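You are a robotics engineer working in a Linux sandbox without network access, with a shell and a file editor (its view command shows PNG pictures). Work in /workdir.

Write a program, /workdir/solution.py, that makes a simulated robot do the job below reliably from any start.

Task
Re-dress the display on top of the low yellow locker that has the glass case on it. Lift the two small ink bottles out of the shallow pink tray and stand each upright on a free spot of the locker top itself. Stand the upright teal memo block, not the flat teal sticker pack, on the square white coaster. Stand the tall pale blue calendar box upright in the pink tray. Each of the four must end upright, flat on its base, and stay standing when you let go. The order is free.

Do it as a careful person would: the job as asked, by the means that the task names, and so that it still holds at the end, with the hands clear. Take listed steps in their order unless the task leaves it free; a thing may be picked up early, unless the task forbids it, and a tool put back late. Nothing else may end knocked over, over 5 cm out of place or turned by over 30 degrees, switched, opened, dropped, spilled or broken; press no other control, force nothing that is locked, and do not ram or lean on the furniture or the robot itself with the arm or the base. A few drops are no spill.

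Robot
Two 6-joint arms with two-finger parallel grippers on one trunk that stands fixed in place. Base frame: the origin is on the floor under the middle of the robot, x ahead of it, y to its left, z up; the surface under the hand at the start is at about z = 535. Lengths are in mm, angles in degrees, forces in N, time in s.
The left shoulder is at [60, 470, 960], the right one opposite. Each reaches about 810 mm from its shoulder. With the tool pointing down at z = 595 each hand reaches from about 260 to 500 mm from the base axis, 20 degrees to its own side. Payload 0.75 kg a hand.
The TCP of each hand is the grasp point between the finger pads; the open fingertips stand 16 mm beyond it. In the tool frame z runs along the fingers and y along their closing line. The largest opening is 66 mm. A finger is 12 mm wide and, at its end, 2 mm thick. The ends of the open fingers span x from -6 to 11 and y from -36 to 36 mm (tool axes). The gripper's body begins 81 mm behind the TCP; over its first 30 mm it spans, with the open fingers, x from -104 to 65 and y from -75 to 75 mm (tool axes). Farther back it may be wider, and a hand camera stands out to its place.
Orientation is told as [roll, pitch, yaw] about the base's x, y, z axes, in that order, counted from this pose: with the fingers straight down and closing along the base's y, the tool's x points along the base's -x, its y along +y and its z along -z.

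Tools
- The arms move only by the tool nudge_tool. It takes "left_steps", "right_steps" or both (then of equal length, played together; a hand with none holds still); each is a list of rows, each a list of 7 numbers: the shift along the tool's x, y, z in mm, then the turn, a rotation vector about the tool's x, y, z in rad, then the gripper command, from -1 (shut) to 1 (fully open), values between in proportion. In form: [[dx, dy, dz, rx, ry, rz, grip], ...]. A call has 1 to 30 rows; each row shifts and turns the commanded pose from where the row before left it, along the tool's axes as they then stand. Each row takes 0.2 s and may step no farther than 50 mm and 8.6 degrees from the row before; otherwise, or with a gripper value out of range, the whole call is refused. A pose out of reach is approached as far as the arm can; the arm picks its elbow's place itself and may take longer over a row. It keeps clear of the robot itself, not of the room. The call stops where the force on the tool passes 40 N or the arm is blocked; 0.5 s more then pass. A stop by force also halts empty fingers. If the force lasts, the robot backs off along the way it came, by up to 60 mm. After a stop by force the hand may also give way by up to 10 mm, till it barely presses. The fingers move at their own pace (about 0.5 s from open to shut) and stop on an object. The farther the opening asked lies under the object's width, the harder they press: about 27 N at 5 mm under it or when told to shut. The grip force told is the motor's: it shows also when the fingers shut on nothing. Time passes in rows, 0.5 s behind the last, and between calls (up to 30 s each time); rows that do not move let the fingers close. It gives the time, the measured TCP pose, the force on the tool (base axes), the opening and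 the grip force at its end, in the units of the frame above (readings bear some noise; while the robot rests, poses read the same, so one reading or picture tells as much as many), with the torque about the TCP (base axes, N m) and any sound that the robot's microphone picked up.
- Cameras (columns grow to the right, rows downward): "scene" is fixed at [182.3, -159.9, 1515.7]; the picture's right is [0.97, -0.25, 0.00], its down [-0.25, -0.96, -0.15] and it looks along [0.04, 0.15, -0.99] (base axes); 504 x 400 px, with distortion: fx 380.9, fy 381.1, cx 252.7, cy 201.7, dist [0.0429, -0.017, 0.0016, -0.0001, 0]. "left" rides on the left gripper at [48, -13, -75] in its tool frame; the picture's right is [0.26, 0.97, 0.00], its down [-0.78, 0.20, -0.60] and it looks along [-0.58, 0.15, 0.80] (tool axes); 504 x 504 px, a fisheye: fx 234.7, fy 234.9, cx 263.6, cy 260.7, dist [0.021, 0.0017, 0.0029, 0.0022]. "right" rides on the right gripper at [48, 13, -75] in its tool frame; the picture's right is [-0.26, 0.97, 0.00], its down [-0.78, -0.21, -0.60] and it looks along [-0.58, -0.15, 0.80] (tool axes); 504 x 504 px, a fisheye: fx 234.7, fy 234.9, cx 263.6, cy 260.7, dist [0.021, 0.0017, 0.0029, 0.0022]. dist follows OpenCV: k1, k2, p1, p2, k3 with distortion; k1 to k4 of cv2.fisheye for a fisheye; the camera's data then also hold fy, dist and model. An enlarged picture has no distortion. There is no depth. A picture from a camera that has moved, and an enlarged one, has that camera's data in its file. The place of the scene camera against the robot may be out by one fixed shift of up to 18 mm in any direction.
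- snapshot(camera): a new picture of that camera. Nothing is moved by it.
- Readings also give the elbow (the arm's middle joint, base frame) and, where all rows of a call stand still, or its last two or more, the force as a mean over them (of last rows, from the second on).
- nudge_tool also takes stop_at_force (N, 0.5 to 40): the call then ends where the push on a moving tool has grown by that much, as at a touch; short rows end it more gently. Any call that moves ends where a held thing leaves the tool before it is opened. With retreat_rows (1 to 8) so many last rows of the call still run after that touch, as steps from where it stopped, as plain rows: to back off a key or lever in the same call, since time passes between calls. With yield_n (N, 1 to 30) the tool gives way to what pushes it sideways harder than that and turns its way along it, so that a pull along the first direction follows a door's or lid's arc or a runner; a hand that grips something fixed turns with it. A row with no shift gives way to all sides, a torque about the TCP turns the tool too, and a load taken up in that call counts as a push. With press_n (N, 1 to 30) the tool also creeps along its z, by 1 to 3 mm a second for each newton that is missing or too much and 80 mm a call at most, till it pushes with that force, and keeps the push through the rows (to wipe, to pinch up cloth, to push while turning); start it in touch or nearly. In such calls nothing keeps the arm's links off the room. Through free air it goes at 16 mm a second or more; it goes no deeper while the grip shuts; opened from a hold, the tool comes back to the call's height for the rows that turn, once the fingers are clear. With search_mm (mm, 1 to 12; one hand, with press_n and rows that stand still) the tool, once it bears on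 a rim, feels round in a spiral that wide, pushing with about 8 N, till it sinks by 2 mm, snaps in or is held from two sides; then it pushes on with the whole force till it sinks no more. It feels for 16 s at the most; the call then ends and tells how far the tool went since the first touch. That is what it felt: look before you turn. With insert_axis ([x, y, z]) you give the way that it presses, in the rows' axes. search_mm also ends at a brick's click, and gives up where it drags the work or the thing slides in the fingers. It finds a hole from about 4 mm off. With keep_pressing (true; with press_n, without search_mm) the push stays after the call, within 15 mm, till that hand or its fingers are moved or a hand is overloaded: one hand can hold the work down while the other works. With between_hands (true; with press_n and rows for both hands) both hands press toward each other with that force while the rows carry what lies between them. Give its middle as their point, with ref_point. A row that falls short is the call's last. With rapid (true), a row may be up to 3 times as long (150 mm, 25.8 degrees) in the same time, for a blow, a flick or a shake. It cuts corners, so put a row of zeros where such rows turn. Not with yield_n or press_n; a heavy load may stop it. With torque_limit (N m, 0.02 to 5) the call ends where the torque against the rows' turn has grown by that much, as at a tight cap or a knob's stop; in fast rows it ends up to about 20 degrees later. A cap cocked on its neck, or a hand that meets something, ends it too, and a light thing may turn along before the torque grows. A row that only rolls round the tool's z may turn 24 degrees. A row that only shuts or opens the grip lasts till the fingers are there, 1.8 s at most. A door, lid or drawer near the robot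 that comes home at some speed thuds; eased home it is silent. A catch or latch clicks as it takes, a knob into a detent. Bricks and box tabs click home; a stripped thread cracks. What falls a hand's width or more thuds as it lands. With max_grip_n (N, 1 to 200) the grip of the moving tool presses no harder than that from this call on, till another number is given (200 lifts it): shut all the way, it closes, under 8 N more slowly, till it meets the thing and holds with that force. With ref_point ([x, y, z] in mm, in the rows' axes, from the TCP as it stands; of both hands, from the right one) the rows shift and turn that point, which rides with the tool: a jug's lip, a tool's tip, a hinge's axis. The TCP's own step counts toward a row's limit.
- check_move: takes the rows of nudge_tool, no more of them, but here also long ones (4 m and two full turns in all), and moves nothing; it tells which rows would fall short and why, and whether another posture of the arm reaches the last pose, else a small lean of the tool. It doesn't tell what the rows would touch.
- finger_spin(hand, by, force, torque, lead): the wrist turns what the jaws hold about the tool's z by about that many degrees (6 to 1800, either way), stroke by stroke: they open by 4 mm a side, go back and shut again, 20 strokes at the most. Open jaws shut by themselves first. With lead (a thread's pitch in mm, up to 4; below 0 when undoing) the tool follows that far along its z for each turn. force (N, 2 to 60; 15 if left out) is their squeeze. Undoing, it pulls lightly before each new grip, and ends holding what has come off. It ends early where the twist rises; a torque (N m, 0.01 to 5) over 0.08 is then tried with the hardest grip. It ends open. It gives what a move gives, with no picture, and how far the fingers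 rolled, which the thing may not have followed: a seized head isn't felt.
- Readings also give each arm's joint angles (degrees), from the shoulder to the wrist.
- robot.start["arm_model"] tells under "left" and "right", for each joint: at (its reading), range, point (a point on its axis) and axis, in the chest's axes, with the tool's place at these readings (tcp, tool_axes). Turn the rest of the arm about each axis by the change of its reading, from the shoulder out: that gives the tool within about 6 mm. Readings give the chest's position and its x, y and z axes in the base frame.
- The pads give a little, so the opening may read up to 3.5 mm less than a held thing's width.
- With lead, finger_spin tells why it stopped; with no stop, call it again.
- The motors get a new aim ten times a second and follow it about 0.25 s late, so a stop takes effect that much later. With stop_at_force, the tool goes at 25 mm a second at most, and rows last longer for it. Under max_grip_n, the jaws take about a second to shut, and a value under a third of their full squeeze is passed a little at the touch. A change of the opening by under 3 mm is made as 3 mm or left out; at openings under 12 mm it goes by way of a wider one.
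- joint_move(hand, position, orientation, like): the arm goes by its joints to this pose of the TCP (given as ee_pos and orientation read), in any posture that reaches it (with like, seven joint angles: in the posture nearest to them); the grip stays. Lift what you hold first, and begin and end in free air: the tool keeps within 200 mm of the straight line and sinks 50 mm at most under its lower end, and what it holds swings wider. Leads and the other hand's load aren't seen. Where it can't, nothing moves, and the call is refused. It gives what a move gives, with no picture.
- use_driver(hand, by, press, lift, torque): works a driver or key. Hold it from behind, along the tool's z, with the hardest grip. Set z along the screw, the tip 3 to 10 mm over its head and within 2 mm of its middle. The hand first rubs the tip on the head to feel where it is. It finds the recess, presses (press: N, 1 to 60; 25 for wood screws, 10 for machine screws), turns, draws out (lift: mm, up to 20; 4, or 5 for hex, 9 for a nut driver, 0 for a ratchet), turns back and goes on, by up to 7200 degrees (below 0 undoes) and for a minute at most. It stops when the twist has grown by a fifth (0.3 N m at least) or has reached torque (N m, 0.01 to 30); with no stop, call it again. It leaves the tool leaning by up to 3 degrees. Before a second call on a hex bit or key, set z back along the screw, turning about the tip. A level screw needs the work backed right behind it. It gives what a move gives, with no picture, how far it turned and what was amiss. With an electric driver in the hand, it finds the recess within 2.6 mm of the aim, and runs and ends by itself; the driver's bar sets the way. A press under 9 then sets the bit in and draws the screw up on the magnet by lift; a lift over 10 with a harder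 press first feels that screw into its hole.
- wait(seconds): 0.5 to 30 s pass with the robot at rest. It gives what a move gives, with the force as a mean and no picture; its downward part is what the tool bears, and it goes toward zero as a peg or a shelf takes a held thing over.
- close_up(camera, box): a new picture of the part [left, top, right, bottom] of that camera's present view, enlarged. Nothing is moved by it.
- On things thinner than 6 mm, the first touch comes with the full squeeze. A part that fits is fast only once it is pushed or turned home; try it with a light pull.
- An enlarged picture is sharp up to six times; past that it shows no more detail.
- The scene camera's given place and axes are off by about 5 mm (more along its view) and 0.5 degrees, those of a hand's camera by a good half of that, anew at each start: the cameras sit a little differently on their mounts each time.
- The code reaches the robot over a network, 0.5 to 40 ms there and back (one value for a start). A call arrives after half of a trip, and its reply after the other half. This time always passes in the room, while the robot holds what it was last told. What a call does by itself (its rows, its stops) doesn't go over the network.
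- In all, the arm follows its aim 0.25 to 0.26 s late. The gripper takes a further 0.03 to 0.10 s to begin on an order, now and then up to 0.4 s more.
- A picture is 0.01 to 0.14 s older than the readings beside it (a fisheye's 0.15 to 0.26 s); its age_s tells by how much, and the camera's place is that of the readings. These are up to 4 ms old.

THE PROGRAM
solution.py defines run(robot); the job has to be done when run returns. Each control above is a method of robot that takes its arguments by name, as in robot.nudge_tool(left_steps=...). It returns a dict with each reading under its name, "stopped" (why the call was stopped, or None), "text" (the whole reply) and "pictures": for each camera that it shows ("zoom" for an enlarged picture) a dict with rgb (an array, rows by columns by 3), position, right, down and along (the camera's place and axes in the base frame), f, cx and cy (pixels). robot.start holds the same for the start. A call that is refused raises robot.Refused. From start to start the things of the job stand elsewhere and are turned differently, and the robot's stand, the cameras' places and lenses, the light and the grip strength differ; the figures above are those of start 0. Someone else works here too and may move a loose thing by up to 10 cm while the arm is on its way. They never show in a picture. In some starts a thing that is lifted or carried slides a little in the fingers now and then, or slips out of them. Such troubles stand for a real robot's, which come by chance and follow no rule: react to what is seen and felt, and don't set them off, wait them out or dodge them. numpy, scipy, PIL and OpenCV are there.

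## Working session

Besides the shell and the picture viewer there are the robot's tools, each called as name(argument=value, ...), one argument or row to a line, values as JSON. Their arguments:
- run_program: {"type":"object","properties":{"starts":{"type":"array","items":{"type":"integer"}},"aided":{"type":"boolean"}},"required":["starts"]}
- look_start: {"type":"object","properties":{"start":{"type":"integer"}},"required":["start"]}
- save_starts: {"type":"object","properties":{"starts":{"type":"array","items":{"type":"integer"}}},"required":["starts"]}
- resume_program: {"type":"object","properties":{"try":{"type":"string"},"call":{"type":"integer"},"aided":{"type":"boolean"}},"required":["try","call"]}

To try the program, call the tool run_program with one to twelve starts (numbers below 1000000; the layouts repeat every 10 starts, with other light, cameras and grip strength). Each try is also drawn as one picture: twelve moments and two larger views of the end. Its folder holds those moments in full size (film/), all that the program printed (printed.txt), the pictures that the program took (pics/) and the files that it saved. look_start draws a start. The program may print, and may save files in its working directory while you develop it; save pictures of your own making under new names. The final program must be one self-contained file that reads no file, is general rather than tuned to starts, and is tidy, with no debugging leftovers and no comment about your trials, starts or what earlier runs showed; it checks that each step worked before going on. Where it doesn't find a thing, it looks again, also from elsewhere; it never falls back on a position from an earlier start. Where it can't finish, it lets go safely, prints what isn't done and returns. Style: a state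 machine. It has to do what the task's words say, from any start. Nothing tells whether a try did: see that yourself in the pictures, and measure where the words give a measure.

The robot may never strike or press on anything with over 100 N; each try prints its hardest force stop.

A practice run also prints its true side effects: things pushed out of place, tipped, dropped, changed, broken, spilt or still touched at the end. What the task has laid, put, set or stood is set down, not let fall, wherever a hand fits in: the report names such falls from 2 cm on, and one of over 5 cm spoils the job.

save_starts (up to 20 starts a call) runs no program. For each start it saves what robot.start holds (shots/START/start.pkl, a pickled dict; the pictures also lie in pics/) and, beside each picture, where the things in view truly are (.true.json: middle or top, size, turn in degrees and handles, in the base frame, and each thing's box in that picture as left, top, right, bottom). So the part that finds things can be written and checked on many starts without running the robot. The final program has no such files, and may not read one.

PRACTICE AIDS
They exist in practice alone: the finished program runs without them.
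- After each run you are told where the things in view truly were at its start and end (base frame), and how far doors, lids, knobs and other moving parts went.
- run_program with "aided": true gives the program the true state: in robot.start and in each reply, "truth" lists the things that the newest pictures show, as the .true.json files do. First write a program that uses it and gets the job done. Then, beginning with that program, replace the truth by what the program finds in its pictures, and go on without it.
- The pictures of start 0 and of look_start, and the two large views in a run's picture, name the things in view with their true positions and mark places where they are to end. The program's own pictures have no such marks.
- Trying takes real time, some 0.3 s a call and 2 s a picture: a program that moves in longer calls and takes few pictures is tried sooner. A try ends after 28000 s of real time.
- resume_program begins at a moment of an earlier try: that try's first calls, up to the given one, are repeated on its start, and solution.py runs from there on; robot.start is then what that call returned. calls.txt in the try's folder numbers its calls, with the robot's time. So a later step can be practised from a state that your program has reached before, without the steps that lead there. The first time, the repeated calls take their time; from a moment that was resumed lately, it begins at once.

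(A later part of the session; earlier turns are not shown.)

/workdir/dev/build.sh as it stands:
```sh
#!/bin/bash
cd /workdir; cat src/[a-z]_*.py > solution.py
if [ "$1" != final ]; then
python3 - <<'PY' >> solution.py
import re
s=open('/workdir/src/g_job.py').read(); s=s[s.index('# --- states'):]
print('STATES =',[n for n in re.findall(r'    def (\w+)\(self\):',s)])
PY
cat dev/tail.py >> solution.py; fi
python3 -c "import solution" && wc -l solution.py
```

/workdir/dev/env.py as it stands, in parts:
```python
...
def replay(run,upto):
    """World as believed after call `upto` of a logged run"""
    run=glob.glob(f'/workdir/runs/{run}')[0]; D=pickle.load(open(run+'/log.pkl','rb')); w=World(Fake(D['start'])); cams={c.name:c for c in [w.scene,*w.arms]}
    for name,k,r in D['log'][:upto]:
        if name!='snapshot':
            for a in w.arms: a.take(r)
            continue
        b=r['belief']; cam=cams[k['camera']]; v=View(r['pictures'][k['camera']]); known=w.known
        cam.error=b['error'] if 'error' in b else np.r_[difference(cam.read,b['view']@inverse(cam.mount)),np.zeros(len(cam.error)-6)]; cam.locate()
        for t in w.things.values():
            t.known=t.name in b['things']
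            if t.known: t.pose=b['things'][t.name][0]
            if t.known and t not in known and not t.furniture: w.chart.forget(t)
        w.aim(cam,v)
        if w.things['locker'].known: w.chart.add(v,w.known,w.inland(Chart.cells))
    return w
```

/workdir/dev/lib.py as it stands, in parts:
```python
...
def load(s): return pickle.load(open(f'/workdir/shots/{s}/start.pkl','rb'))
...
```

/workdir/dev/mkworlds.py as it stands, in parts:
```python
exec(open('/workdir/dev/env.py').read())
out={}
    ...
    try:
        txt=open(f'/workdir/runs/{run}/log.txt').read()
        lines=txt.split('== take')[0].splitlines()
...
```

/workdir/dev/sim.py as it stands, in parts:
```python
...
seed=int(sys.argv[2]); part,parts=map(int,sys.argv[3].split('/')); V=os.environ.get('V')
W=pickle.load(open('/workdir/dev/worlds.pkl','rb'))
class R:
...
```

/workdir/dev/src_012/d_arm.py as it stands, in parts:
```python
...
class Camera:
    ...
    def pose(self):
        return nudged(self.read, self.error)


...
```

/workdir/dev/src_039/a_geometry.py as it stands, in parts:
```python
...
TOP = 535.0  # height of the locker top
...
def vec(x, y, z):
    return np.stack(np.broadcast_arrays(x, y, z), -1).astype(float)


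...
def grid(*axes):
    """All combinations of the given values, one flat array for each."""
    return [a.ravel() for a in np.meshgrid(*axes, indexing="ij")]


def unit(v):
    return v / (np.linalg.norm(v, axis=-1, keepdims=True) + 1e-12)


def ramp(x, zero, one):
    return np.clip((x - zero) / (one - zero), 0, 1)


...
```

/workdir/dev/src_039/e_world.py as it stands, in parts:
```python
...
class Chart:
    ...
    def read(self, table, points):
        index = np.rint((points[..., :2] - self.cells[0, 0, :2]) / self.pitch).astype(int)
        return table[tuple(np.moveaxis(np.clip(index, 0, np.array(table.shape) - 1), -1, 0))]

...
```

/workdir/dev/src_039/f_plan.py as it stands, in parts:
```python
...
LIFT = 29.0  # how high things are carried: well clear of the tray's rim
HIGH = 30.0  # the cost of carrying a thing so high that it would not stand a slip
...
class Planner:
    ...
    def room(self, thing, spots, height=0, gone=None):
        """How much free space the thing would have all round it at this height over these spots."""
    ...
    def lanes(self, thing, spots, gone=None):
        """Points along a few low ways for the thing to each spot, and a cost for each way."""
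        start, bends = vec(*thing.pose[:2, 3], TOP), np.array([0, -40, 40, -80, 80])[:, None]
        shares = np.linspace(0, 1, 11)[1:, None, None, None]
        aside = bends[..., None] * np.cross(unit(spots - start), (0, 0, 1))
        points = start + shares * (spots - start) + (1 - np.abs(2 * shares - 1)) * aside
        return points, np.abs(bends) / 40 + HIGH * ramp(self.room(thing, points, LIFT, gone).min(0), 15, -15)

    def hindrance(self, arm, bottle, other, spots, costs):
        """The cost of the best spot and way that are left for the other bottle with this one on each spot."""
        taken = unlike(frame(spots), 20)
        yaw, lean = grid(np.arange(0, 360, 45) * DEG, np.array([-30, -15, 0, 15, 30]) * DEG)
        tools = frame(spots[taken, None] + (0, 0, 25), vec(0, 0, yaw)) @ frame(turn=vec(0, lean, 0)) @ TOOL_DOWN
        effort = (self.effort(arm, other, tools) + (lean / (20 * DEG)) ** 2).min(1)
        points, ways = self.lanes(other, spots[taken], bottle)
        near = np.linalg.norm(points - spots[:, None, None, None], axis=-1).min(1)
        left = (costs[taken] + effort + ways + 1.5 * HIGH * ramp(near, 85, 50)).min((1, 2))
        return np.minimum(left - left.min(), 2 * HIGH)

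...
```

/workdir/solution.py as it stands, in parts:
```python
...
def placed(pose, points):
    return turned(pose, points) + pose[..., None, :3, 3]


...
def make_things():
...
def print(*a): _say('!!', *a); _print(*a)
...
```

```bash
cd /workdir; export OMP_NUM_THREADS=1; python3 dev/bumps.py '040*' | head -20; python3 - <<'EOF'
import pickle,glob,sys,numpy as np
sys.path.insert(0,'/workdir')
import solution as S
T={t.name:t for t in S.make_things()}
for run in sorted(glob.glob('/workdir/runs/040*')):
    D=pickle.load(open(run+'/log.pkl','rb')); high={}
    for name,k,r in D['log']:
        if name=='snapshot':
            for n in S.BASES:
                if n in r['belief']['things']:
                    z=S.placed(r['belief']['things'][n][0],T[n].skin)[:,2].min()-535
                    high[n[:3]]=max(high.get(n[:3],0),round(z))
    costs=[(float(l.split()[1][:-1]),int(l.split()[3])) for l in open(run+'/log.txt') if l.startswith('  route')]
    print(run[-9:],high,'worst routes',sorted(c for _,c in costs if c<1000)[-3:],'route time %.0f'%sum(t for t,_ in costs))
EOF
```

```text
0_start1083 Fmax 23 
0_start1085 Fmax 27 
40_start311 Fmax 24 #133-135 carry/mem pack [-3.  0.  0.]
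40_start312 Fmax 23 
40_start313 Fmax 23 #175-181 release/mem coaster [ 1. -2.  0.]
40_start314 Fmax 35 
40_start315 Fmax 25 #68-70 carry/bla calendar [ 1. -3.  0.]; #160-165 release/mem coaster [ 1. -2.  0.]
40_start318 Fmax 25 
start1083 {'cal': 31, 'mem': 31, 'whi': 126, 'bla': 74} worst routes [49, 62, 62] route time 35
start1085 {'cal': 29, 'mem': 29, 'whi': 46, 'bla': 30} worst routes [11, 36, 36] route time 18
_start311 {'whi': 32, 'bla': 32, 'cal': 30, 'mem': 30} worst routes [1, 5, 5] route time 1
_start312 {'cal': 27, 'mem': 34, 'whi': 30, 'bla': 30} worst routes [3, 7, 7] route time 5
_start313 {'cal': 31, 'mem': 31, 'whi': 77, 'bla': 31} worst routes [56, 56, 65] route time 17
_start314 {'cal': 33, 'mem': 31, 'whi': 32, 'bla': 30} worst routes [6, 7, 7] route time 8
_start315 {'whi': 31, 'cal': 29, 'mem': 32, 'bla': 46} worst routes [54, 54, 64] route time 15
_start318 {'cal': 31, 'mem': 33, 'whi': 30, 'bla': 30} worst routes [10, 13, 13] route time 8
```

```bash
cd /workdir; grep -n -B12 -A14 "held back" runs/040_start314/log.txt | cut -c1-175 | head -60
```

```text
218-  put memo block [554.9 198.4 564.7] yaw 123 up 1.00 
219-  put memo block [542.2 203.9 538.5] yaw 119 up 0.97 
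220-#129 look l 1.2s [ 8.4  7.1  0.9  1.   0.8 -3.7] tra 83/25 coa 100/34 mem 91/54 pin 40/38 tal 85/58 low 100/27 hold [-53.6  10.3  85.8  -3.2 142.7  -9.1]
221-!! lift: the memo block does not sit in the fingers as it did
222-== recover
223-== try_again
224-  put pink sticker pack [467.6 345.4 534.9] yaw 104 up 1.00 
225-#131 look l 0.5s [ 8.4  7.2  0.8  0.9  0.7 -3.8] tra 83/25 coa 100/34 mem 91/54 pin 30/38 tal 85/55 low 100/30 hold [-53.3  10.5  86.   -3.1 143.   -9.2]
226-== set_aside
227-#132  move l 12 [538.6 210.5 646.4] err [ 2.8 -2.4  4.3 -0.3 -0.8  0.4] F [ 1.4 -1.1  3.2] w 29.4
228-== set_down
229-#133  move l 3 [538.6 210.5 642.4] err [ 3.  -2.3  7.5 -0.8 -0.3 -0.4] F [-11.2   3.4  15.4] w 29.4
230:!! set_down: the left hand is held back
231-== recover
232-== try_again
233-  put memo block [544.6 198.7 544.7] yaw 99 up 1.00 
234-#135 look l 0.4s [ 8.3  3.2  3.3 -0.4 -0.1 -3.8] loc 80/17 tra 94/72 coa 100/60 mem 91/54 pin 58/65 tal 100/61 low 75/22 hold [-55.8  10.   89.2  -2.7 142.5  -8.7]
235-== set_aside
236-#136  move l 4 [542.1 208.3 650.2] err [-0.1 -0.5 -0.4  0.  -0.3  0.2] F [-7.2  3.3  9.2] w 29.4
237-== set_down
238-#137  move l 2 [542.1 208.3 646.2] err [ 1.4 -1.7  2.7 -0.2 -0.1  0.3] F [-12.2   2.9  16.7] w 29.4
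239-#138  move l 2 [542.1 208.3 646.2] err [ 1.5 -2.2  2.5 -0.3 -0.3 -0. ] F [-5.9 -1.  13.5] w 29.4
240-#139  move l 2 [542.1 208.3 646.2] err [ 1.2 -2.1  2.3 -0.5 -0.5 -0.2] F [ 7.1 -6.4  8.7] w 29.4
241-#140  move l 2 [542.1 208.3 646.2] err [ 1.  -1.8  2.2 -0.2 -0.2 -0.2] F [-2.2 -3.9 14.2] w 29.4
242-#141  move l 2 [542.1 208.3 646.2] err [ 1.3 -1.5  2.2 -0.1 -0.   0.1] F [ 3.2 -5.4 13.3] w 29.4
243-#142 look l 0.2s [ 8.2  3.5  3.2 -0.3  0.  -3.9] loc 82/16 tra 94/70 coa 100/60 mem 91/54 pin 58/65 tal 100/63 low 90/27 hold [-55.9  10.   89.2  -2.2 142.6  -8.6]
244-#143  move l 2 [541.9 208.1 646.4] err [ 1.2 -0.9  2.1 -0.2 -0.   0.1] F [ 2.1 -6.4 12.6] w 29.4
```

```bash
cd /workdir; for r in 1083 313; do grep -E "^pick|route|== (carry|line_up|choose)|^!!" runs/040_start$r/log.txt | grep -v "cost 1000" | cut -c1-190 | awk '/pick calendar/{exit} {print}'; echo; done
```

```text
  route 0.0s cost 0 [343. -84. 851.] [343. -84. 790.]
== choose
pick black-capped bottle 0.9s cost 65.6 right at [307.2 -87.2 539. ] tool z [-0.04, 0.4, -0.91] q [50.  14.7 85.9 88.7 17.4 53.2]
  route 0.0s cost 1 [ 312. -138.  781.] [ 312. -138.  685.]
== carry
  route 3.7s cost 49 [306. -88. 640.] [ 308. -263.  640.] [ 342. -317.  640.] [ 342. -317.  595.]
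  route 3.7s cost 49 [306. -88. 640.] [ 308. -263.  640.] [ 342. -317.  640.] [ 342. -317.  595.]
  route 0.5s cost 7 [ 341. -319.  598.] [ 318. -328.  598.] [ 342. -333.  598.]
  route 0.5s cost 7 [ 341. -319.  598.] [ 318. -328.  598.] [ 342. -333.  598.]
== line_up
== choose
pick white-capped bottle 1.7s cost 76.8 right at [376.7 -81.8 539. ] tool z [0.07, 0.01, -1.0] q [ 52.1  10.5  65.   -2.6  32.1 142.2]
  route 0.0s cost 0 [ 342. -301.  701.] [369. -95. 701.]
== carry
  route 3.1s cost 62 [379. -94. 698.] [ 535. -313.  698.] [ 535. -313.  602.]
  route 3.0s cost 62 [379. -94. 698.] [ 535. -313.  698.] [ 535. -313.  602.]
== line_up
== choose

  route 0.0s cost 0 [328. -63. 851.] [328. -63. 790.]
== choose
pick black-capped bottle 0.8s cost 75.6 right at [291.4 -66.9 539. ] tool z [0.21, 0.02, -0.98] q [ 62.1  15.7  79.  -23.4  21.9  81.9]
  route 0.0s cost 1 [266. -69. 780.] [266. -69. 698.]
== carry
  route 1.0s cost 8 [ 292. -257.  601.] [ 325. -317.  601.] [ 325. -317.  601.]
  route 0.9s cost 8 [ 292. -257.  601.] [ 325. -317.  601.] [ 325. -317.  601.]
  route 0.0s cost 5 [ 325. -315.  603.] [ 325. -315.  602.]
  route 0.0s cost 5 [ 325. -315.  603.] [ 325. -315.  602.]
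== line_up
== choose
pick white-capped bottle 1.4s cost 71.0 right at [361.8 -60.6 539. ] tool z [0.06, 0.11, -0.99] q [ 52.1  10.4  63.6   5.   29.9 -42.7]
  route 0.0s cost 0 [ 326. -291.  700.] [354. -68. 700.]
== carry
  route 4.1s cost 65 [364. -54. 697.] [ 455. -323.  697.] [ 455. -323.  601.]
  route 3.6s cost 56 [364. -54. 647.] [ 304. -257.  647.] [ 403. -306.  647.] [ 403. -306.  601.]
  route 3.8s cost 56 [364. -54. 647.] [ 304. -257.  647.] [ 403. -306.  647.] [ 403. -306.  601.]
== line_up
== choose
```

```bash
cd /workdir; export OMP_NUM_THREADS=1; cp dev/worlds.pkl dev/worlds_old.pkl; python3 - <<'EOF'
exec(open('/workdir/dev/env.py').read())
out=pickle.load(open('/workdir/dev/worlds.pkl','rb'))
for run in ('040_start313','040_start315','040_start311','040_start318'):
    n=int(run.split('start')[1]); lines=open(f'/workdir/runs/{run}/log.txt').read().split('== take')[0].splitlines()
    k=max(int(l.split()[0][1:]) for l in lines if l.startswith('#')); w=replay(run,k)
    st=dict(w.robot.start)
    for p in st['pictures'].values(): p['rgb']=None
    out[n,run]=dict(start=st,things={t.name:t.pose for t in w.known},chart=dict(vars(w.chart)),arms=[a.error for a in w.arms])
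pickle.dump(out,open('/workdir/dev/worlds.pkl','wb'))
EOF
rm -rf dev/src_try; cp -r src dev/src_try; python3 - <<'EOF'
f='/workdir/dev/src_try/f_plan.py'; s=open(f).read()
i=s.index("        start, bends = vec(*thing.pose"); j=s.index('    def hindrance(')
s=s[:i]+'''        start = vec(*thing.pose[:2, 3], TOP)
        bend, knee = (a[:, None, None] for a in grid([0, -40, 40, -80, 80, -120, 120], [0.4, 0.7]))
        shares = np.linspace(0, 1, 13)[1:, None, None, None]
        aside = bend * np.minimum(shares / knee, (1 - shares) / (1 - knee))
        points = start + shares * (spots - start) + aside * np.cross(unit(spots - start), (0, 0, 1))
        return points, np.abs(bend[:, 0]) / 40 + HIGH * ramp(self.room(thing, points, LIFT, gone).min(0), 15, -15)

'''+s[j:]
open(f,'w').write(s)
EOF
python3 dev/sim.py src 1 0/1 1063 93 1083 313 315 > view/a.txt & python3 dev/sim.py dev/src_try 1 0/1 1063 93 1083 313 315 > view/b.txt; wait; cat view/a.txt; echo; cat view/b.txt
```

```text
93 - empty 30 cal loaded 6 cal high 45 bla rows 601 13s [ 342. -348.] [ 470. -332.] 
313 - empty 37 cal loaded 5 cal high 125 whi rows 584 12s [ 454. -316.] [ 326. -316.] 
1063 - empty 20 cal loaded 10 cal high 44 whi rows 637 18s [ 326. -364.] [ 454. -348.] 
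1083 - empty 40 cal loaded 11 cal high 74 bla rows 560 16s [ 342. -300.] [ 342. -380.] 
315 - empty 19 loc loaded 8 cal high 45 bla rows 615 21s [ 470. -204.] [ 262. -300.] 

93 - empty 29 cal loaded 12 cal high 124 bla rows 671 24s [ 342. -348.] [ 502. -332.] 
313 - empty 37 cal loaded 5 cal high 125 whi rows 584 12s [ 454. -316.] [ 326. -316.] 
1063 - empty 21 cal loaded 15 cal high 44 whi rows 637 18s [ 326. -364.] [ 438. -348.] 
1083 - empty 29 cal loaded 5 cal high 44 bla rows 618 18s [ 342. -348.] [ 422. -332.] 
315 - empty 19 loc loaded 8 cal high 45 bla rows 615 22s [ 470. -204.] [ 262. -300.] 
```

```bash
cd /workdir; dev/build.sh final; cp solution.py dev/final_041.py; awk 'length>120{print FILENAME": "FNR}' solution.py; grep -nE "truth|open\(|pickle|_say" solution.py | head; python3 -m pyflakes solution.py 2>&1 | head -5
```

```text
1869 solution.py
python3.13: No module named pyflakes
```

run_program(
  starts=[420,421,422,423,424,425,426,427,428,429],
)

```text
start 420: the program ran to its end; ended at 262 s after 155 calls; force stops 0; side effects: none; picture: runs/041_start420/film.png
truly, at the start (base frame, mm): ink bottle middle [375.0, -190.0, 567.0], turned -166.0 degrees; near locker top top [370.0, -190.0, 535.0], turned -90.0 degrees; ink bottle middle [357.0, -122.0, 567.0], turned -166.0 degrees; memo block middle [470.0, 173.0, 585.0], turned 67.0 degrees; coaster middle [270.0, 66.0, 537.0], turned -160.0 degrees; boxed desk calendar middle [297.0, -354.0, 590.0], turned 4.0 degrees; nib drying tray middle [366.0, -156.0, 542.0], turned -76.0 degrees; wooden bookmark middle [470.0, 35.0, 640.0], turned -90.0 degrees; wooden bookmark middle [473.0, 35.0, 640.0], turned -90.0 degrees; wooden bookmark middle [476.0, 35.0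, 640.0], turned -90.0 degrees; candy pouch middle [605.0, -262.0, 750.0], turned -91.0 degrees; display glass middle [460.0, 35.0, 600.0], turned 0.0 degrees; wooden bookmark middle [519.0, -74.0, 633.0], turned -90.0 degrees; wooden bookmark middle [521.0, -74.0, 632.0], turned -90.0 degrees; wooden bookmark middle [524.0, -74.0, 633.0], turned -90.0 degrees; enamel pin box middle [440.0, -490.0, 574.0], turned -88.0 degrees
truly, at the end (base frame, mm): ink bottle middle [452.0, -334.0, 563.0], turned 15.0 degrees; near locker top top [370.0, -190.0, 535.0], turned -90.0 degrees; ink bottle middle [277.0, -45.0, 563.0], turned -166.0 degrees; memo block middle [273.0, 64.0, 589.0], turned 19.0 degrees; coaster middle [270.0, 65.0, 537.0], turned -160.0 degrees; boxed desk calendar middle [366.0, -156.0, 594.0], turned 104.0 degrees; nib drying tray middle [366.0, -156.0, 542.0], turned -76.0 degrees; guest book middle [340.0, 450.0, 559.0], turned -86.0 degrees; guest book middle [340.0, 450.0, 543.0], turned -90.0 degrees; enamel pin box middle [360.0, -490.0, 554.0], turned -91.0 degrees; glass display case lid middle [409.0, -630.0, 633.0], turned to -0.0 degrees (shut 0.0, open 100.0); enamel pin box middle [440.0, -490.0, 574.0], turned -88.0 degrees; enamel pin box middle [390.0, -580.0, 571.0], turned -85.0 degrees; prompt card deck middle [530.0, 425.0, 589.0], turned -90.0 degrees; glass display case middle [410.0, -630.0, 582.0], turned -90.0 degrees; sticker pack middle [411.0, 283.0, 539.0], turned -75.0 degrees
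truly, parts that move: glass display case lid turns from 0 (shut) to 100 (open) degrees: -0 at the start, -0 to -0 on the way, -0 at the end; near locker second door turns from 0 (shut) to 105 (open) degrees: 0 at the start, 0 to 0 on the way, 0 at the end; near locker third door turns from 0 (shut) to 105 (open) degrees: 0 at the start, 0 to 0 on the way, 0 at the end

start 421: the program ran to its end; ended at 262 s after 159 calls; force stops 0; side effects: none; picture: runs/041_start421/film.png
truly, at the start (base frame, mm): ink bottle middle [381.0, -101.0, 567.0], turned -131.0 degrees; near locker top top [420.0, -140.0, 535.0], turned -90.0 degrees; ink bottle middle [329.0, -55.0, 567.0], turned -131.0 degrees; memo block middle [538.0, 235.0, 585.0], turned 161.0 degrees; coaster middle [315.0, 111.0, 537.0], turned 70.0 degrees; boxed desk calendar middle [477.0, -250.0, 590.0], turned 158.0 degrees; nib drying tray middle [355.0, -78.0, 542.0], turned -41.0 degrees; wooden bookmark middle [520.0, 85.0, 640.0], turned -90.0 degrees; wooden bookmark middle [523.0, 85.0, 640.0], turned -90.0 degrees; wooden bookmark middle [526.0, 85.0, 640.0], turned -90.0 degrees; display glass middle [510.0, 85.0, 600.0], turned 0.0 degrees; sticker pack middle [433.0, 216.0, 539.0], turned -90.0 degrees; wooden bookmark middle [569.0, -24.0, 633.0], turned -90.0 degrees; wooden bookmark middle [571.0, -24.0, 632.0], turned -90.0 degrees; wooden bookmark middle [574.0, -24.0, 633.0], turned -90.0 degrees; candy pouch middle [655.0, -212.0, 750.0], turned -91.0 degrees
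truly, at the end (base frame, mm): ink bottle middle [326.0, -324.0, 563.0], turned 79.0 degrees; near locker top top [420.0, -140.0, 535.0], turned -90.0 degrees; ink bottle middle [327.0, -245.0, 563.0], turned 108.0 degrees; memo block middle [315.0, 113.0, 589.0], turned 70.0 degrees; coaster middle [315.0, 111.0, 537.0], turned 70.0 degrees; boxed desk calendar middle [354.0, -77.0, 594.0], turned 139.0 degrees; nib drying tray middle [355.0, -78.0, 542.0], turned -41.0 degrees; guest book middle [390.0, 500.0, 559.0], turned -86.0 degrees; glass display case lid middle [459.0, -580.0, 633.0], turned to -0.0 degrees (shut 0.0, open 100.0); guest book middle [390.0, 500.0, 543.0], turned -90.0 degrees; enamel pin box middle [410.0, -440.0, 554.0], turned -91.0 degrees; enamel pin box middle [440.0, -530.0, 571.0], turned -85.0 degrees; enamel pin box middle [490.0, -440.0, 574.0], turned -88.0 degrees; glass display case middle [460.0, -580.0, 582.0], turned -90.0 degrees; sticker pack middle [461.0, 333.0, 539.0], turned -75.0 degrees; prompt card deck middle [580.0, 475.0, 589.0], turned -90.0 degrees
truly, parts that move: glass display case lid turns from 0 (shut) to 100 (open) degrees: -0 at the start, -0 to -0 on the way, -0 at the end; near locker second door turns from 0 (shut) to 105 (open) degrees: 0 at the start, 0 to 0 on the way, 0 at the end; near locker third door turns from 0 (shut) to 105 (open) degrees: 0 at the start, 0 to 0 on the way, 0 at the end

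start 422: the program ran to its end; ended at 282 s after 162 calls; force stops 0; side effects: none; picture: runs/041_start422/film.png
truly, at the start (base frame, mm): ink bottle middle [312.0, -107.0, 567.0], turned 162.0 degrees; near locker top top [420.0, -140.0, 535.0], turned -90.0 degrees; ink bottle middle [334.0, -41.0, 567.0], turned 162.0 degrees; memo block middle [564.0, 337.0, 585.0], turned 5.0 degrees; coaster middle [351.0, 83.0, 537.0], turned -100.0 degrees; boxed desk calendar middle [365.0, -242.0, 590.0], turned 119.0 degrees; nib drying tray middle [323.0, -74.0, 542.0], turned -108.0 degrees; wooden bookmark middle [520.0, 85.0, 640.0], turned -90.0 degrees; wooden bookmark middle [523.0, 85.0, 640.0], turned -90.0 degrees; wooden bookmark middle [526.0, 85.0, 640.0], turned -90.0 degrees; candy pouch middle [655.0, -212.0, 750.0], turned -91.0 degrees; display glass middle [510.0, 85.0, 600.0], turned 0.0 degrees; potted plant middle [723.0, 242.0, 767.0], turned 85.0 degrees; sticker pack middle [433.0, 216.0, 539.0], turned -90.0 degrees; candy pouch middle [654.0, -84.0, 750.0], turned -89.0 degrees; sticker pack middle [461.0, 333.0, 539.0], turned -75.0 degrees
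truly, at the end (base frame, mm): ink bottle middle [423.0, -183.0, 563.0], turned -79.0 degrees; near locker top top [420.0, -140.0, 535.0], turned -90.0 degrees; ink bottle middle [503.0, -285.0, 563.0], turned 73.0 degrees; memo block middle [352.0, 83.0, 589.0], turned -10.0 degrees; coaster middle [351.0, 83.0, 537.0], turned -100.0 degrees; boxed desk calendar middle [324.0, -72.0, 594.0], turned 73.0 degrees; nib drying tray middle [323.0, -74.0, 542.0], turned -108.0 degrees; glass display case lid middle [459.0, -580.0, 633.0], turned to -0.0 degrees (shut 0.0, open 100.0); guest book middle [390.0, 500.0, 559.0], turned -86.0 degrees; enamel pin box middle [410.0, -440.0, 554.0], turned -91.0 degrees; guest book middle [390.0, 500.0, 543.0], turned -90.0 degrees; enamel pin box middle [440.0, -530.0, 571.0], turned -85.0 degrees; enamel pin box middle [490.0, -440.0, 574.0], turned -88.0 degrees; glass display case middle [460.0, -580.0, 582.0], turned -90.0 degrees; sticker pack middle [461.0, 333.0, 539.0], turned -75.0 degrees; enamel pin box middle [420.0, -630.0, 546.0], turned -96.0 degrees
truly, parts that move: glass display case lid turns from 0 (shut) to 100 (open) degrees: -0 at the start, -0 to -0 on the way, -0 at the end; near locker second door turns from 0 (shut) to 105 (open) degrees: 0 at the start, 0 to 0 on the way, 0 at the end; near locker third door turns from 0 (shut) to 105 (open) degrees: 0 at the start, 0 to 0 on the way, 0 at the end

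start 423: the program ran to its end; ended at 338 s after 200 calls; force stops 0; side effects: none; picture: runs/041_start423/film.png
truly, at the start (base frame, mm): ink bottle middle [293.0, -82.0, 567.0], turned 95.0 degrees; near locker top top [420.0, -140.0, 535.0], turned -90.0 degrees; ink bottle middle [363.0, -76.0, 567.0], turned 95.0 degrees; memo block middle [556.0, 268.0, 585.0], turned -60.0 degrees; coaster middle [398.0, 67.0, 537.0], turned -93.0 degrees; boxed desk calendar middle [421.0, -223.0, 590.0], turned -171.0 degrees; nib drying tray middle [328.0, -79.0, 542.0], turned -175.0 degrees; wooden bookmark middle [520.0, 85.0, 640.0], turned -90.0 degrees; wooden bookmark middle [523.0, 85.0, 640.0], turned -90.0 degrees; wooden bookmark middle [526.0, 85.0, 640.0], turned -90.0 degrees; display glass middle [510.0, 85.0, 600.0], turned 0.0 degrees; sticker pack middle [433.0, 216.0, 539.0], turned -90.0 degrees; candy pouch middle [655.0, -212.0, 750.0], turned -91.0 degrees; wooden bookmark middle [569.0, -24.0, 633.0], turned -90.0 degrees; display glass middle [540.0, -24.0, 573.0], turned 0.0 degrees; candy pouch middle [654.0, -84.0, 750.0], turned -89.0 degrees
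truly, at the end (base frame, mm): ink bottle middle [436.0, -339.0, 563.0], turned -180.0 degrees; near locker top top [420.0, -140.0, 535.0], turned -90.0 degrees; ink bottle middle [334.0, -332.0, 563.0], turned 7.0 degrees; memo block middle [398.0, 67.0, 589.0], turned -92.0 degrees; coaster middle [398.0, 67.0, 537.0], turned -93.0 degrees; boxed desk calendar middle [327.0, -76.0, 594.0], turned -176.0 degrees; nib drying tray middle [328.0, -79.0, 542.0], turned -175.0 degrees; glass display case lid middle [459.0, -580.0, 633.0], turned to -0.0 degrees (shut 0.0, open 100.0); guest book middle [390.0, 500.0, 559.0], turned -86.0 degrees; enamel pin box middle [440.0, -530.0, 571.0], turned -85.0 degrees; enamel pin box middle [410.0, -440.0, 554.0], turned -91.0 degrees; guest book middle [390.0, 500.0, 543.0], turned -90.0 degrees; enamel pin box middle [490.0, -440.0, 574.0], turned -88.0 degrees; glass display case middle [460.0, -580.0, 582.0], turned -90.0 degrees; sticker pack middle [461.0, 333.0, 539.0], turned -75.0 degrees; enamel pin box middle [420.0, -630.0, 546.0], turned -96.0 degrees
truly, parts that move: glass display case lid turns from 0 (shut) to 100 (open) degrees: -0 at the start, -0 to -0 on the way, -0 at the end; near locker second door turns from 0 (shut) to 105 (open) degrees: 0 at the start, 0 to 0 on the way, 0 at the end; near locker third door turns from 0 (shut) to 105 (open) degrees: 0 at the start, 0 to 0 on the way, 0 at the end
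carry: the memo block does not sit in the fingers as it did

start 424: the program ran to its end; ended at 289 s after 171 calls; force stops 0; side effects: none; picture: runs/041_start424/film.png
truly, at the start (base frame, mm): ink bottle middle [374.0, -128.0, 567.0], turned 149.0 degrees; near locker top top [420.0, -140.0, 535.0], turned -90.0 degrees; ink bottle middle [410.0, -68.0, 567.0], turned 149.0 degrees; memo block middle [548.0, 188.0, 585.0], turned -57.0 degrees; coaster middle [391.0, 111.0, 537.0], turned -64.0 degrees; boxed desk calendar middle [534.0, -263.0, 590.0], turned 141.0 degrees; nib drying tray middle [392.0, -98.0, 542.0], turned -121.0 degrees; wooden bookmark middle [520.0, 85.0, 640.0], turned -90.0 degrees; wooden bookmark middle [523.0, 85.0, 640.0], turned -90.0 degrees; wooden bookmark middle [526.0, 85.0, 640.0], turned -90.0 degrees; display glass middle [510.0, 85.0, 600.0], turned 0.0 degrees; sticker pack middle [433.0, 216.0, 539.0], turned -90.0 degrees; candy pouch middle [655.0, -212.0, 750.0], turned -91.0 degrees; wooden bookmark middle [569.0, -24.0, 633.0], turned -90.0 degrees; wooden bookmark middle [571.0, -24.0, 632.0], turned -90.0 degrees; wooden bookmark middle [574.0, -24.0, 633.0], turned -90.0 degrees
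truly, at the end (base frame, mm): ink bottle middle [330.0, -225.0, 563.0], turned -91.0 degrees; near locker top top [420.0, -140.0, 535.0], turned -90.0 degrees; ink bottle middle [392.0, -308.0, 563.0], turned 28.0 degrees; memo block middle [393.0, 108.0, 589.0], turned -108.0 degrees; coaster middle [391.0, 111.0, 537.0], turned -64.0 degrees; boxed desk calendar middle [392.0, -97.0, 594.0], turned 59.0 degrees; nib drying tray middle [392.0, -98.0, 542.0], turned -121.0 degrees; glass display case lid middle [459.0, -580.0, 633.0], turned to -0.0 degrees (shut 0.0, open 100.0); guest book middle [390.0, 500.0, 559.0], turned -86.0 degrees; enamel pin box middle [410.0, -440.0, 554.0], turned -91.0 degrees; enamel pin box middle [440.0, -530.0, 571.0], turned -85.0 degrees; guest book middle [390.0, 500.0, 543.0], turned -90.0 degrees; enamel pin box middle [490.0, -440.0, 574.0], turned -88.0 degrees; glass display case middle [460.0, -580.0, 582.0], turned -90.0 degrees; sticker pack middle [461.0, 333.0, 539.0], turned -75.0 degrees; enamel pin box middle [420.0, -630.0, 546.0], turned -96.0 degrees
truly, parts that move: glass display case lid turns from 0 (shut) to 100 (open) degrees: -0 at the start, -0 to -0 on the way, -0 at the end; near locker second door turns from 0 (shut) to 105 (open) degrees: 0 at the start, 0 to 0 on the way, 0 at the end; near locker third door turns from 0 (shut) to 105 (open) degrees: 0 at the start, 0 to 0 on the way, 0 at the end

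start 425: the program ran to its end; ended at 298 s after 163 calls; force stops 0; side effects: none; picture: runs/041_start425/film.png
truly, at the start (base frame, mm): ink bottle middle [309.0, -98.0, 567.0], turned 89.0 degrees; near locker top top [370.0, -140.0, 535.0], turned -90.0 degrees; ink bottle middle [379.0, -98.0, 567.0], turned 89.0 degrees; memo block middle [513.0, 221.0, 585.0], turned -40.0 degrees; coaster middle [282.0, 71.0, 537.0], turned -142.0 degrees; boxed desk calendar middle [360.0, -225.0, 590.0], turned 147.0 degrees; nib drying tray middle [344.0, -98.0, 542.0], turned 179.0 degrees; wooden bookmark middle [470.0, 85.0, 640.0], turned -90.0 degrees; wooden bookmark middle [473.0, 85.0, 640.0], turned -90.0 degrees; wooden bookmark middle [476.0, 85.0, 640.0], turned -90.0 degrees; display glass middle [460.0, 85.0, 600.0], turned 0.0 degrees; candy pouch middle [605.0, -212.0, 750.0], turned -91.0 degrees; candy pouch middle [604.0, -84.0, 750.0], turned -89.0 degrees; wooden bookmark middle [519.0, -24.0, 633.0], turned -90.0 degrees; wooden bookmark middle [521.0, -24.0, 632.0], turned -90.0 degrees; wooden bookmark middle [524.0, -24.0, 633.0], turned -90.0 degrees
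truly, at the end (base frame, mm): ink bottle middle [292.0, -320.0, 563.0], turned -31.0 degrees; near locker top top [370.0, -140.0, 535.0], turned -90.0 degrees; ink bottle middle [469.0, -144.0, 563.0], turned 30.0 degrees; memo block middle [282.0, 70.0, 589.0], turned -51.0 degrees; coaster middle [282.0, 71.0, 537.0], turned -142.0 degrees; boxed desk calendar middle [346.0, -98.0, 594.0], turned 180.0 degrees; nib drying tray middle [344.0, -98.0, 542.0], turned 179.0 degrees; glass display case lid middle [409.0, -580.0, 633.0], turned to -0.0 degrees (shut 0.0, open 100.0); enamel pin box middle [390.0, -530.0, 571.0], turned -85.0 degrees; enamel pin box middle [360.0, -440.0, 554.0], turned -91.0 degrees; enamel pin box middle [440.0, -440.0, 574.0], turned -88.0 degrees; glass display case middle [410.0, -580.0, 582.0], turned -90.0 degrees; sticker pack middle [411.0, 333.0, 539.0], turned -75.0 degrees; enamel pin box middle [370.0, -630.0, 546.0], turned -96.0 degrees; prompt card deck middle [530.0, 475.0, 589.0], turned -90.0 degrees; enamel pin box middle [450.0, -630.0, 556.0], turned -93.0 degrees
truly, parts that move: glass display case lid turns from 0 (shut) to 100 (open) degrees: -0 at the start, -0 to -0 on the way, -0 at the end; near locker second door turns from 0 (shut) to 105 (open) degrees: 0 at the start, 0 to 0 on the way, 0 at the end; near locker third door turns from 0 (shut) to 105 (open) degrees: 0 at the start, 0 to 0 on the way, 0 at the end; near locker third latch turns from 90 (shut) to 0 (open) degrees: 0 at the start, 0 to 0 on the way, 0 at the end

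start 426: the program ran to its end; ended at 257 s after 155 calls; force stops 0; side effects: none; picture: runs/041_start426/film.png
truly, at the start (base frame, mm): ink bottle middle [297.0, -181.0, 567.0], turned 140.0 degrees; near locker top top [370.0, -190.0, 535.0], turned -90.0 degrees; ink bottle middle [341.0, -127.0, 567.0], turned 140.0 degrees; memo block middle [500.0, 175.0, 585.0], turned 142.0 degrees; coaster middle [262.0, 108.0, 537.0], turned -139.0 degrees; boxed desk calendar middle [383.0, -326.0, 590.0], turned -164.0 degrees; nib drying tray middle [319.0, -154.0, 542.0], turned -130.0 degrees; candy pouch middle [605.0, -262.0, 750.0], turned -91.0 degrees; wooden bookmark middle [470.0, 35.0, 640.0], turned -90.0 degrees; wooden bookmark middle [473.0, 35.0, 640.0], turned -90.0 degrees; wooden bookmark middle [476.0, 35.0, 640.0], turned -90.0 degrees; potted plant middle [598.0, -288.0, 1022.0], turned 61.0 degrees; display glass middle [460.0, 35.0, 600.0], turned 0.0 degrees; candy pouch middle [604.0, -134.0, 750.0], turned -89.0 degrees; candy pouch middle [671.0, -267.0, 750.0], turned -91.0 degrees; wooden bookmark middle [519.0, -74.0, 633.0], turned -90.0 degrees
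truly, at the end (base frame, mm): ink bottle middle [461.0, -211.0, 563.0], turned -130.0 degrees; near locker top top [370.0, -190.0, 535.0], turned -90.0 degrees; ink bottle middle [268.0, -52.0, 563.0], turned 109.0 degrees; memo block middle [262.0, 107.0, 589.0], turned 41.0 degrees; coaster middle [262.0, 108.0, 537.0], turned -139.0 degrees; boxed desk calendar middle [305.0, -167.0, 594.0], turned -129.0 degrees; nib drying tray middle [305.0, -167.0, 542.0], turned -129.0 degrees; guest book middle [340.0, 450.0, 559.0], turned -86.0 degrees; guest book middle [340.0, 450.0, 543.0], turned -90.0 degrees; enamel pin box middle [360.0, -490.0, 554.0], turned -91.0 degrees; glass display case lid middle [409.0, -630.0, 633.0], turned to -0.0 degrees (shut 0.0, open 100.0); enamel pin box middle [440.0, -490.0, 574.0], turned -88.0 degrees; enamel pin box middle [390.0, -580.0, 571.0], turned -85.0 degrees; prompt card deck middle [530.0, 425.0, 589.0], turned -90.0 degrees; prompt card deck middle [530.0, 515.0, 589.0], turned -90.0 degrees; glass display case middle [410.0, -630.0, 582.0], turned -90.0 degrees
truly, parts that move: glass display case lid turns from 0 (shut) to 100 (open) degrees: -0 at the start, -0 to -0 on the way, -0 at the end; near locker second door turns from 0 (shut) to 105 (open) degrees: 0 at the start, 0 to 0 on the way, 0 at the end

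start 427: the program ran to its end; ended at 279 s after 169 calls; force stops 0; side effects: none; picture: runs/041_start427/film.png
truly, at the start (base frame, mm): ink bottle middle [493.0, -204.0, 567.0], turned -107.0 degrees; near locker top top [370.0, -190.0, 535.0], turned -90.0 degrees; ink bottle middle [425.0, -184.0, 567.0], turned -107.0 degrees; memo block middle [505.0, 268.0, 585.0], turned -82.0 degrees; coaster middle [262.0, 7.0, 537.0], turned 61.0 degrees; boxed desk calendar middle [314.0, -291.0, 590.0], turned 110.0 degrees; nib drying tray middle [459.0, -194.0, 542.0], turned -17.0 degrees; candy pouch middle [605.0, -262.0, 750.0], turned -91.0 degrees; wooden bookmark middle [470.0, 35.0, 640.0], turned -90.0 degrees; wooden bookmark middle [473.0, 35.0, 640.0], turned -90.0 degrees; wooden bookmark middle [476.0, 35.0, 640.0], turned -90.0 degrees; display glass middle [460.0, 35.0, 600.0], turned 0.0 degrees; candy pouch middle [604.0, -134.0, 750.0], turned -89.0 degrees; candy pouch middle [671.0, -267.0, 750.0], turned -91.0 degrees; wooden bookmark middle [519.0, -74.0, 633.0], turned -90.0 degrees; wooden bookmark middle [521.0, -74.0, 632.0], turned -90.0 degrees
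truly, at the end (base frame, mm): ink bottle middle [466.0, -347.0, 563.0], turned -167.0 degrees; near locker top top [370.0, -190.0, 535.0], turned -90.0 degrees; ink bottle middle [324.0, -126.0, 563.0], turned -107.0 degrees; memo block middle [262.0, 4.0, 589.0], turned -163.0 degrees; coaster middle [262.0, 7.0, 537.0], turned 61.0 degrees; boxed desk calendar middle [460.0, -192.0, 594.0], turned 163.0 degrees; nib drying tray middle [459.0, -194.0, 542.0], turned -17.0 degrees; guest book middle [340.0, 450.0, 559.0], turned -86.0 degrees; enamel pin box middle [360.0, -490.0, 554.0], turned -91.0 degrees; glass display case lid middle [409.0, -630.0, 633.0], turned to -0.0 degrees (shut 0.0, open 100.0); guest book middle [340.0, 450.0, 543.0], turned -90.0 degrees; enamel pin box middle [440.0, -490.0, 574.0], turned -88.0 degrees; enamel pin box middle [390.0, -580.0, 571.0], turned -85.0 degrees; glass display case middle [410.0, -630.0, 582.0], turned -90.0 degrees; prompt card deck middle [530.0, 425.0, 589.0], turned -90.0 degrees; prompt card deck middle [530.0, 515.0, 589.0], turned -90.0 degrees
truly, parts that move: glass display case lid turns from 0 (shut) to 100 (open) degrees: -0 at the start, -0 to -0 on the way, -0 at the end; near locker second door turns from 0 (shut) to 105 (open) degrees: 0 at the start, 0 to 0 on the way, 0 at the end; near locker third door turns from 0 (shut) to 105 (open) degrees: 0 at the start, 0 to 0 on the way, 0 at the end

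start 428: the program ran to its end; ended at 290 s after 169 calls; force stops 0; side effects: none; picture: runs/041_start428/film.png
truly, at the start (base frame, mm): ink bottle middle [324.0, -121.0, 567.0], turned -15.0 degrees; near locker top top [370.0, -190.0, 535.0], turned -90.0 degrees; ink bottle middle [306.0, -189.0, 567.0], turned -15.0 degrees; memo block middle [525.0, 169.0, 585.0], turned -150.0 degrees; coaster middle [276.0, 33.0, 537.0], turned -150.0 degrees; boxed desk calendar middle [474.0, -329.0, 590.0], turned 38.0 degrees; nib drying tray middle [315.0, -155.0, 542.0], turned 75.0 degrees; candy pouch middle [605.0, -262.0, 750.0], turned -91.0 degrees; wooden bookmark middle [470.0, 35.0, 640.0], turned -90.0 degrees; wooden bookmark middle [473.0, 35.0, 640.0], turned -90.0 degrees; wooden bookmark middle [476.0, 35.0, 640.0], turned -90.0 degrees; candy pouch middle [604.0, -134.0, 750.0], turned -89.0 degrees; wooden bookmark middle [519.0, -74.0, 633.0], turned -90.0 degrees; wooden bookmark middle [521.0, -74.0, 632.0], turned -90.0 degrees; wooden bookmark middle [524.0, -74.0, 633.0], turned -90.0 degrees; display glass middle [460.0, 35.0, 600.0], turned 0.0 degrees
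truly, at the end (base frame, mm): ink bottle middle [333.0, -347.0, 563.0], turned -75.0 degrees; near locker top top [370.0, -190.0, 535.0], turned -90.0 degrees; ink bottle middle [283.0, -303.0, 563.0], turned -45.0 degrees; memo block middle [276.0, 32.0, 589.0], turned 30.0 degrees; coaster middle [276.0, 33.0, 537.0], turned -150.0 degrees; boxed desk calendar middle [316.0, -152.0, 594.0], turned 75.0 degrees; nib drying tray middle [315.0, -155.0, 542.0], turned 75.0 degrees; guest book middle [340.0, 450.0, 559.0], turned -86.0 degrees; guest book middle [340.0, 450.0, 543.0], turned -90.0 degrees; enamel pin box middle [360.0, -490.0, 554.0], turned -91.0 degrees; glass display case lid middle [409.0, -630.0, 633.0], turned to -0.0 degrees (shut 0.0, open 100.0); enamel pin box middle [440.0, -490.0, 574.0], turned -88.0 degrees; enamel pin box middle [390.0, -580.0, 571.0], turned -85.0 degrees; prompt card deck middle [530.0, 425.0, 589.0], turned -90.0 degrees; prompt card deck middle [530.0, 515.0, 589.0], turned -90.0 degrees; card display tray middle [530.0, 470.0, 600.0], turned -90.0 degrees
truly, parts that move: glass display case lid turns from 0 (shut) to 100 (open) degrees: -0 at the start, -0 to -0 on the way, -0 at the end; near locker third door turns from 0 (shut) to 105 (open) degrees: 0 at the start, 0 to 0 on the way, 0 at the end; near locker second door turns from 0 (shut) to 105 (open) degrees: 0 at the start, 0 to 0 on the way, 0 at the end

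start 429: the program ran to its end; ended at 343 s after 201 calls; force stops 0; side effects: none; picture: runs/041_start429/film.png
truly, at the start (base frame, mm): ink bottle middle [319.0, -79.0, 567.0], turned 110.0 degrees; near locker top top [420.0, -140.0, 535.0], turned -90.0 degrees; ink bottle middle [385.0, -55.0, 567.0], turned 110.0 degrees; memo block middle [552.0, 197.0, 585.0], turned 29.0 degrees; coaster middle [361.0, 82.0, 537.0], turned -10.0 degrees; boxed desk calendar middle [530.0, -156.0, 590.0], turned 84.0 degrees; nib drying tray middle [352.0, -67.0, 542.0], turned -160.0 degrees; wooden bookmark middle [520.0, 85.0, 640.0], turned -90.0 degrees; wooden bookmark middle [523.0, 85.0, 640.0], turned -90.0 degrees; wooden bookmark middle [526.0, 85.0, 640.0], turned -90.0 degrees; candy pouch middle [655.0, -212.0, 750.0], turned -91.0 degrees; candy pouch middle [654.0, -84.0, 750.0], turned -89.0 degrees; display glass middle [510.0, 85.0, 600.0], turned 0.0 degrees; potted plant middle [723.0, 242.0, 767.0], turned 85.0 degrees; wooden bookmark middle [569.0, -24.0, 633.0], turned -90.0 degrees; wooden bookmark middle [571.0, -24.0, 632.0], turned -90.0 degrees
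truly, at the end (base frame, mm): ink bottle middle [426.0, -261.0, 563.0], turned -10.0 degrees; near locker top top [420.0, -140.0, 535.0], turned -90.0 degrees; ink bottle middle [345.0, -216.0, 563.0], turned 21.0 degrees; memo block middle [362.0, 80.0, 589.0], turned 35.0 degrees; coaster middle [361.0, 82.0, 537.0], turned -10.0 degrees; boxed desk calendar middle [353.0, -65.0, 594.0], turned -160.0 degrees; nib drying tray middle [352.0, -67.0, 542.0], turned -160.0 degrees; glass display case lid middle [459.0, -580.0, 633.0], turned to -0.0 degrees (shut 0.0, open 100.0); guest book middle [390.0, 500.0, 559.0], turned -86.0 degrees; enamel pin box middle [410.0, -440.0, 554.0], turned -91.0 degrees; enamel pin box middle [440.0, -530.0, 571.0], turned -85.0 degrees; guest book middle [390.0, 500.0, 543.0], turned -90.0 degrees; enamel pin box middle [490.0, -440.0, 574.0], turned -88.0 degrees; glass display case middle [460.0, -580.0, 582.0], turned -90.0 degrees; sticker pack middle [461.0, 333.0, 539.0], turned -75.0 degrees; enamel pin box middle [420.0, -630.0, 546.0], turned -96.0 degrees
truly, parts that move: glass display case lid turns from 0 (shut) to 100 (open) degrees: -0 at the start, -0 to -0 on the way, -0 at the end; near locker second door turns from 0 (shut) to 105 (open) degrees: 0 at the start, 0 to 0 on the way, 0 at the end; near locker third door turns from 0 (shut) to 105 (open) degrees: 0 at the start, 0 to 0 on the way, 0 at the end
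lift: the calendar box does not sit in the fingers as it did
```

```bash
cd /workdir; export OMP_NUM_THREADS=1; cat > dev/t_426.py <<'EOF'
import json,glob,os,sys,numpy as np
from PIL import Image
fs=sorted(glob.glob('/workdir/runs/041_start426/pics/*.png'))[3:]
for f in fs:
    p=json.load(open(f[:-4]+'.json')); print(os.path.basename(f)[:-4],np.round(p['position']).astype(int).tolist(),end='; ')
EOF
python3 dev/t_426.py | head -c 2600
```

```text
004_scene [82, -292, 1474]; 007_right [281, -151, 860]; 010_right [251, -121, 757]; 012_right [261, -131, 682]; 016_right [268, -136, 633]; 018_right [268, -136, 633]; 021_right [268, -137, 659]; 024_right [307, -156, 659]; 026_right [350, -177, 658]; 029_right [362, -201, 659]; 031_right [389, -229, 660]; 034_right [432, -252, 660]; 037_right [421, -245, 670]; 041_right [422, -243, 662]; 045_right [422, -243, 649]; 054_right [414, -248, 747]; 057_right [358, -120, 771]; 061_right [345, -110, 697]; 068_right [338, -101, 651]; 070_right [337, -101, 651]; 075_right [338, -102, 676]; 078_right [316, -75, 675]; 080_right [295, -52, 675]; 082_right [273, -27, 674]; 085_right [272, -24, 675]; 088_right [271, -27, 662]; 090_right [273, -26, 651]; 099_right [278, -47, 748]; 102_right [359, -320, 818]; 106_right [354, -326, 737]; 109_right [349, -327, 690]; 111_right [350, -326, 690]; 114_right [349, -327, 719]; 116_right [335, -299, 721]; 119_right [323, -267, 718]; 121_right [310, -238, 719]; 123_right [298, -208, 719]; 125_right [298, -206, 719]; 129_right [278, -190, 713]; 131_right [277, -190, 701]; 137_right [285, -184, 791]; 141_left [432, 222, 783]; 143_left [437, 210, 708]; 146_left [436, 212, 709]; 149_left [444, 205, 663]; 152_left [444, 205, 663]; 155_left [444, 206, 690]; 157_left [419, 205, 692]; 159_left [395, 205, 692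]; 161_left [379, 196, 692]; 164_left [359, 183, 691]; 166_left [339, 166, 691]; 168_left [320, 140, 694]; 172_left [302, 159, 693]; 174_left [303, 160, 682]; 181_left [317, 173, 768]; 185_scene [82, -292, 1474]; 
```

View /workdir/runs/041_start426/film.png

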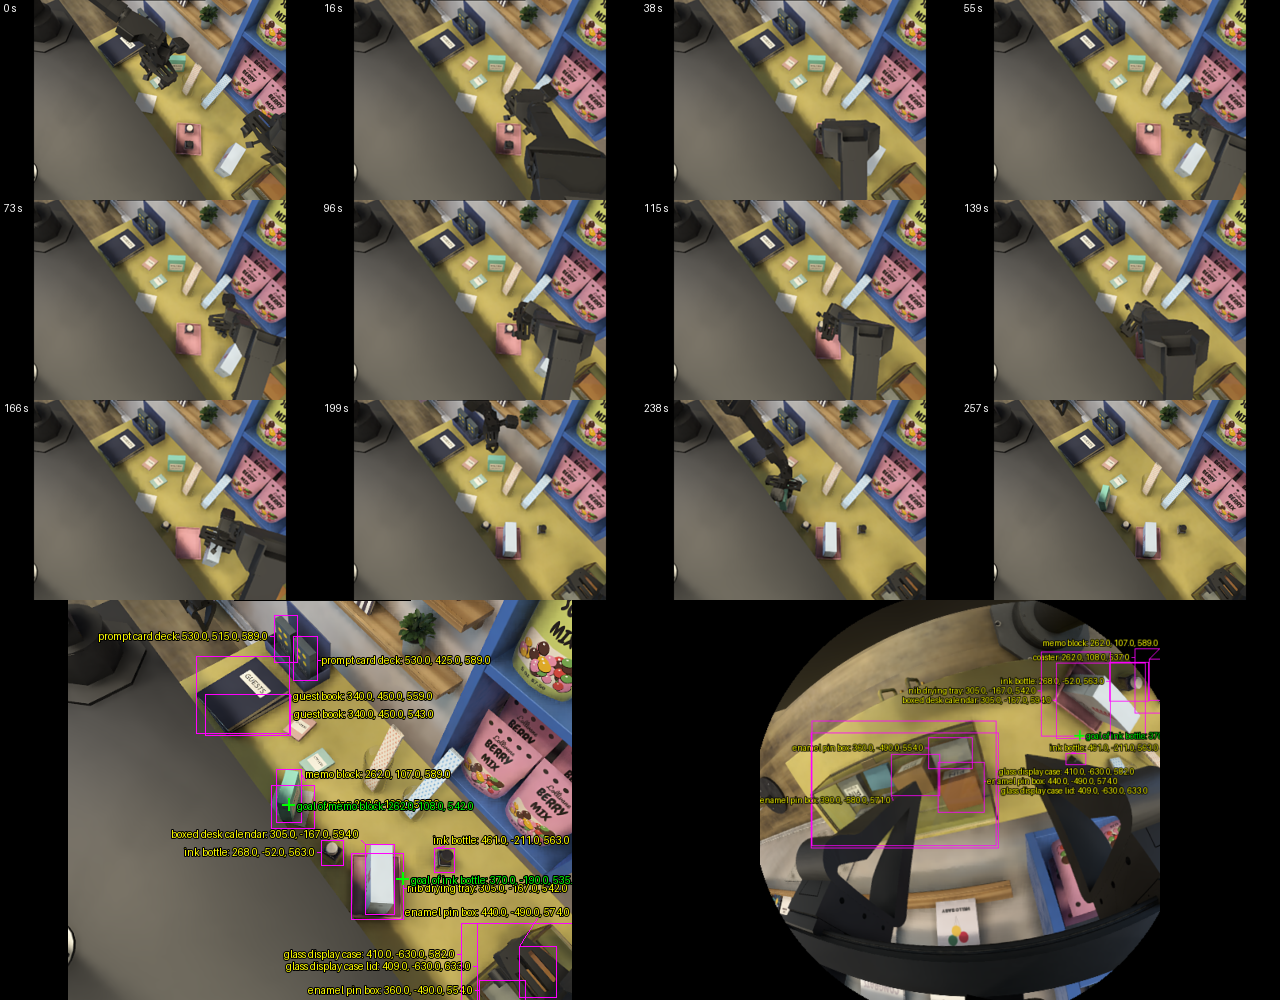

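save_starts(
  starts=[426],
)

```text
shots/426: start.pkl, pics/000_scene.true.json, pics/000_right.true.json, pics/000_left.true.json
```

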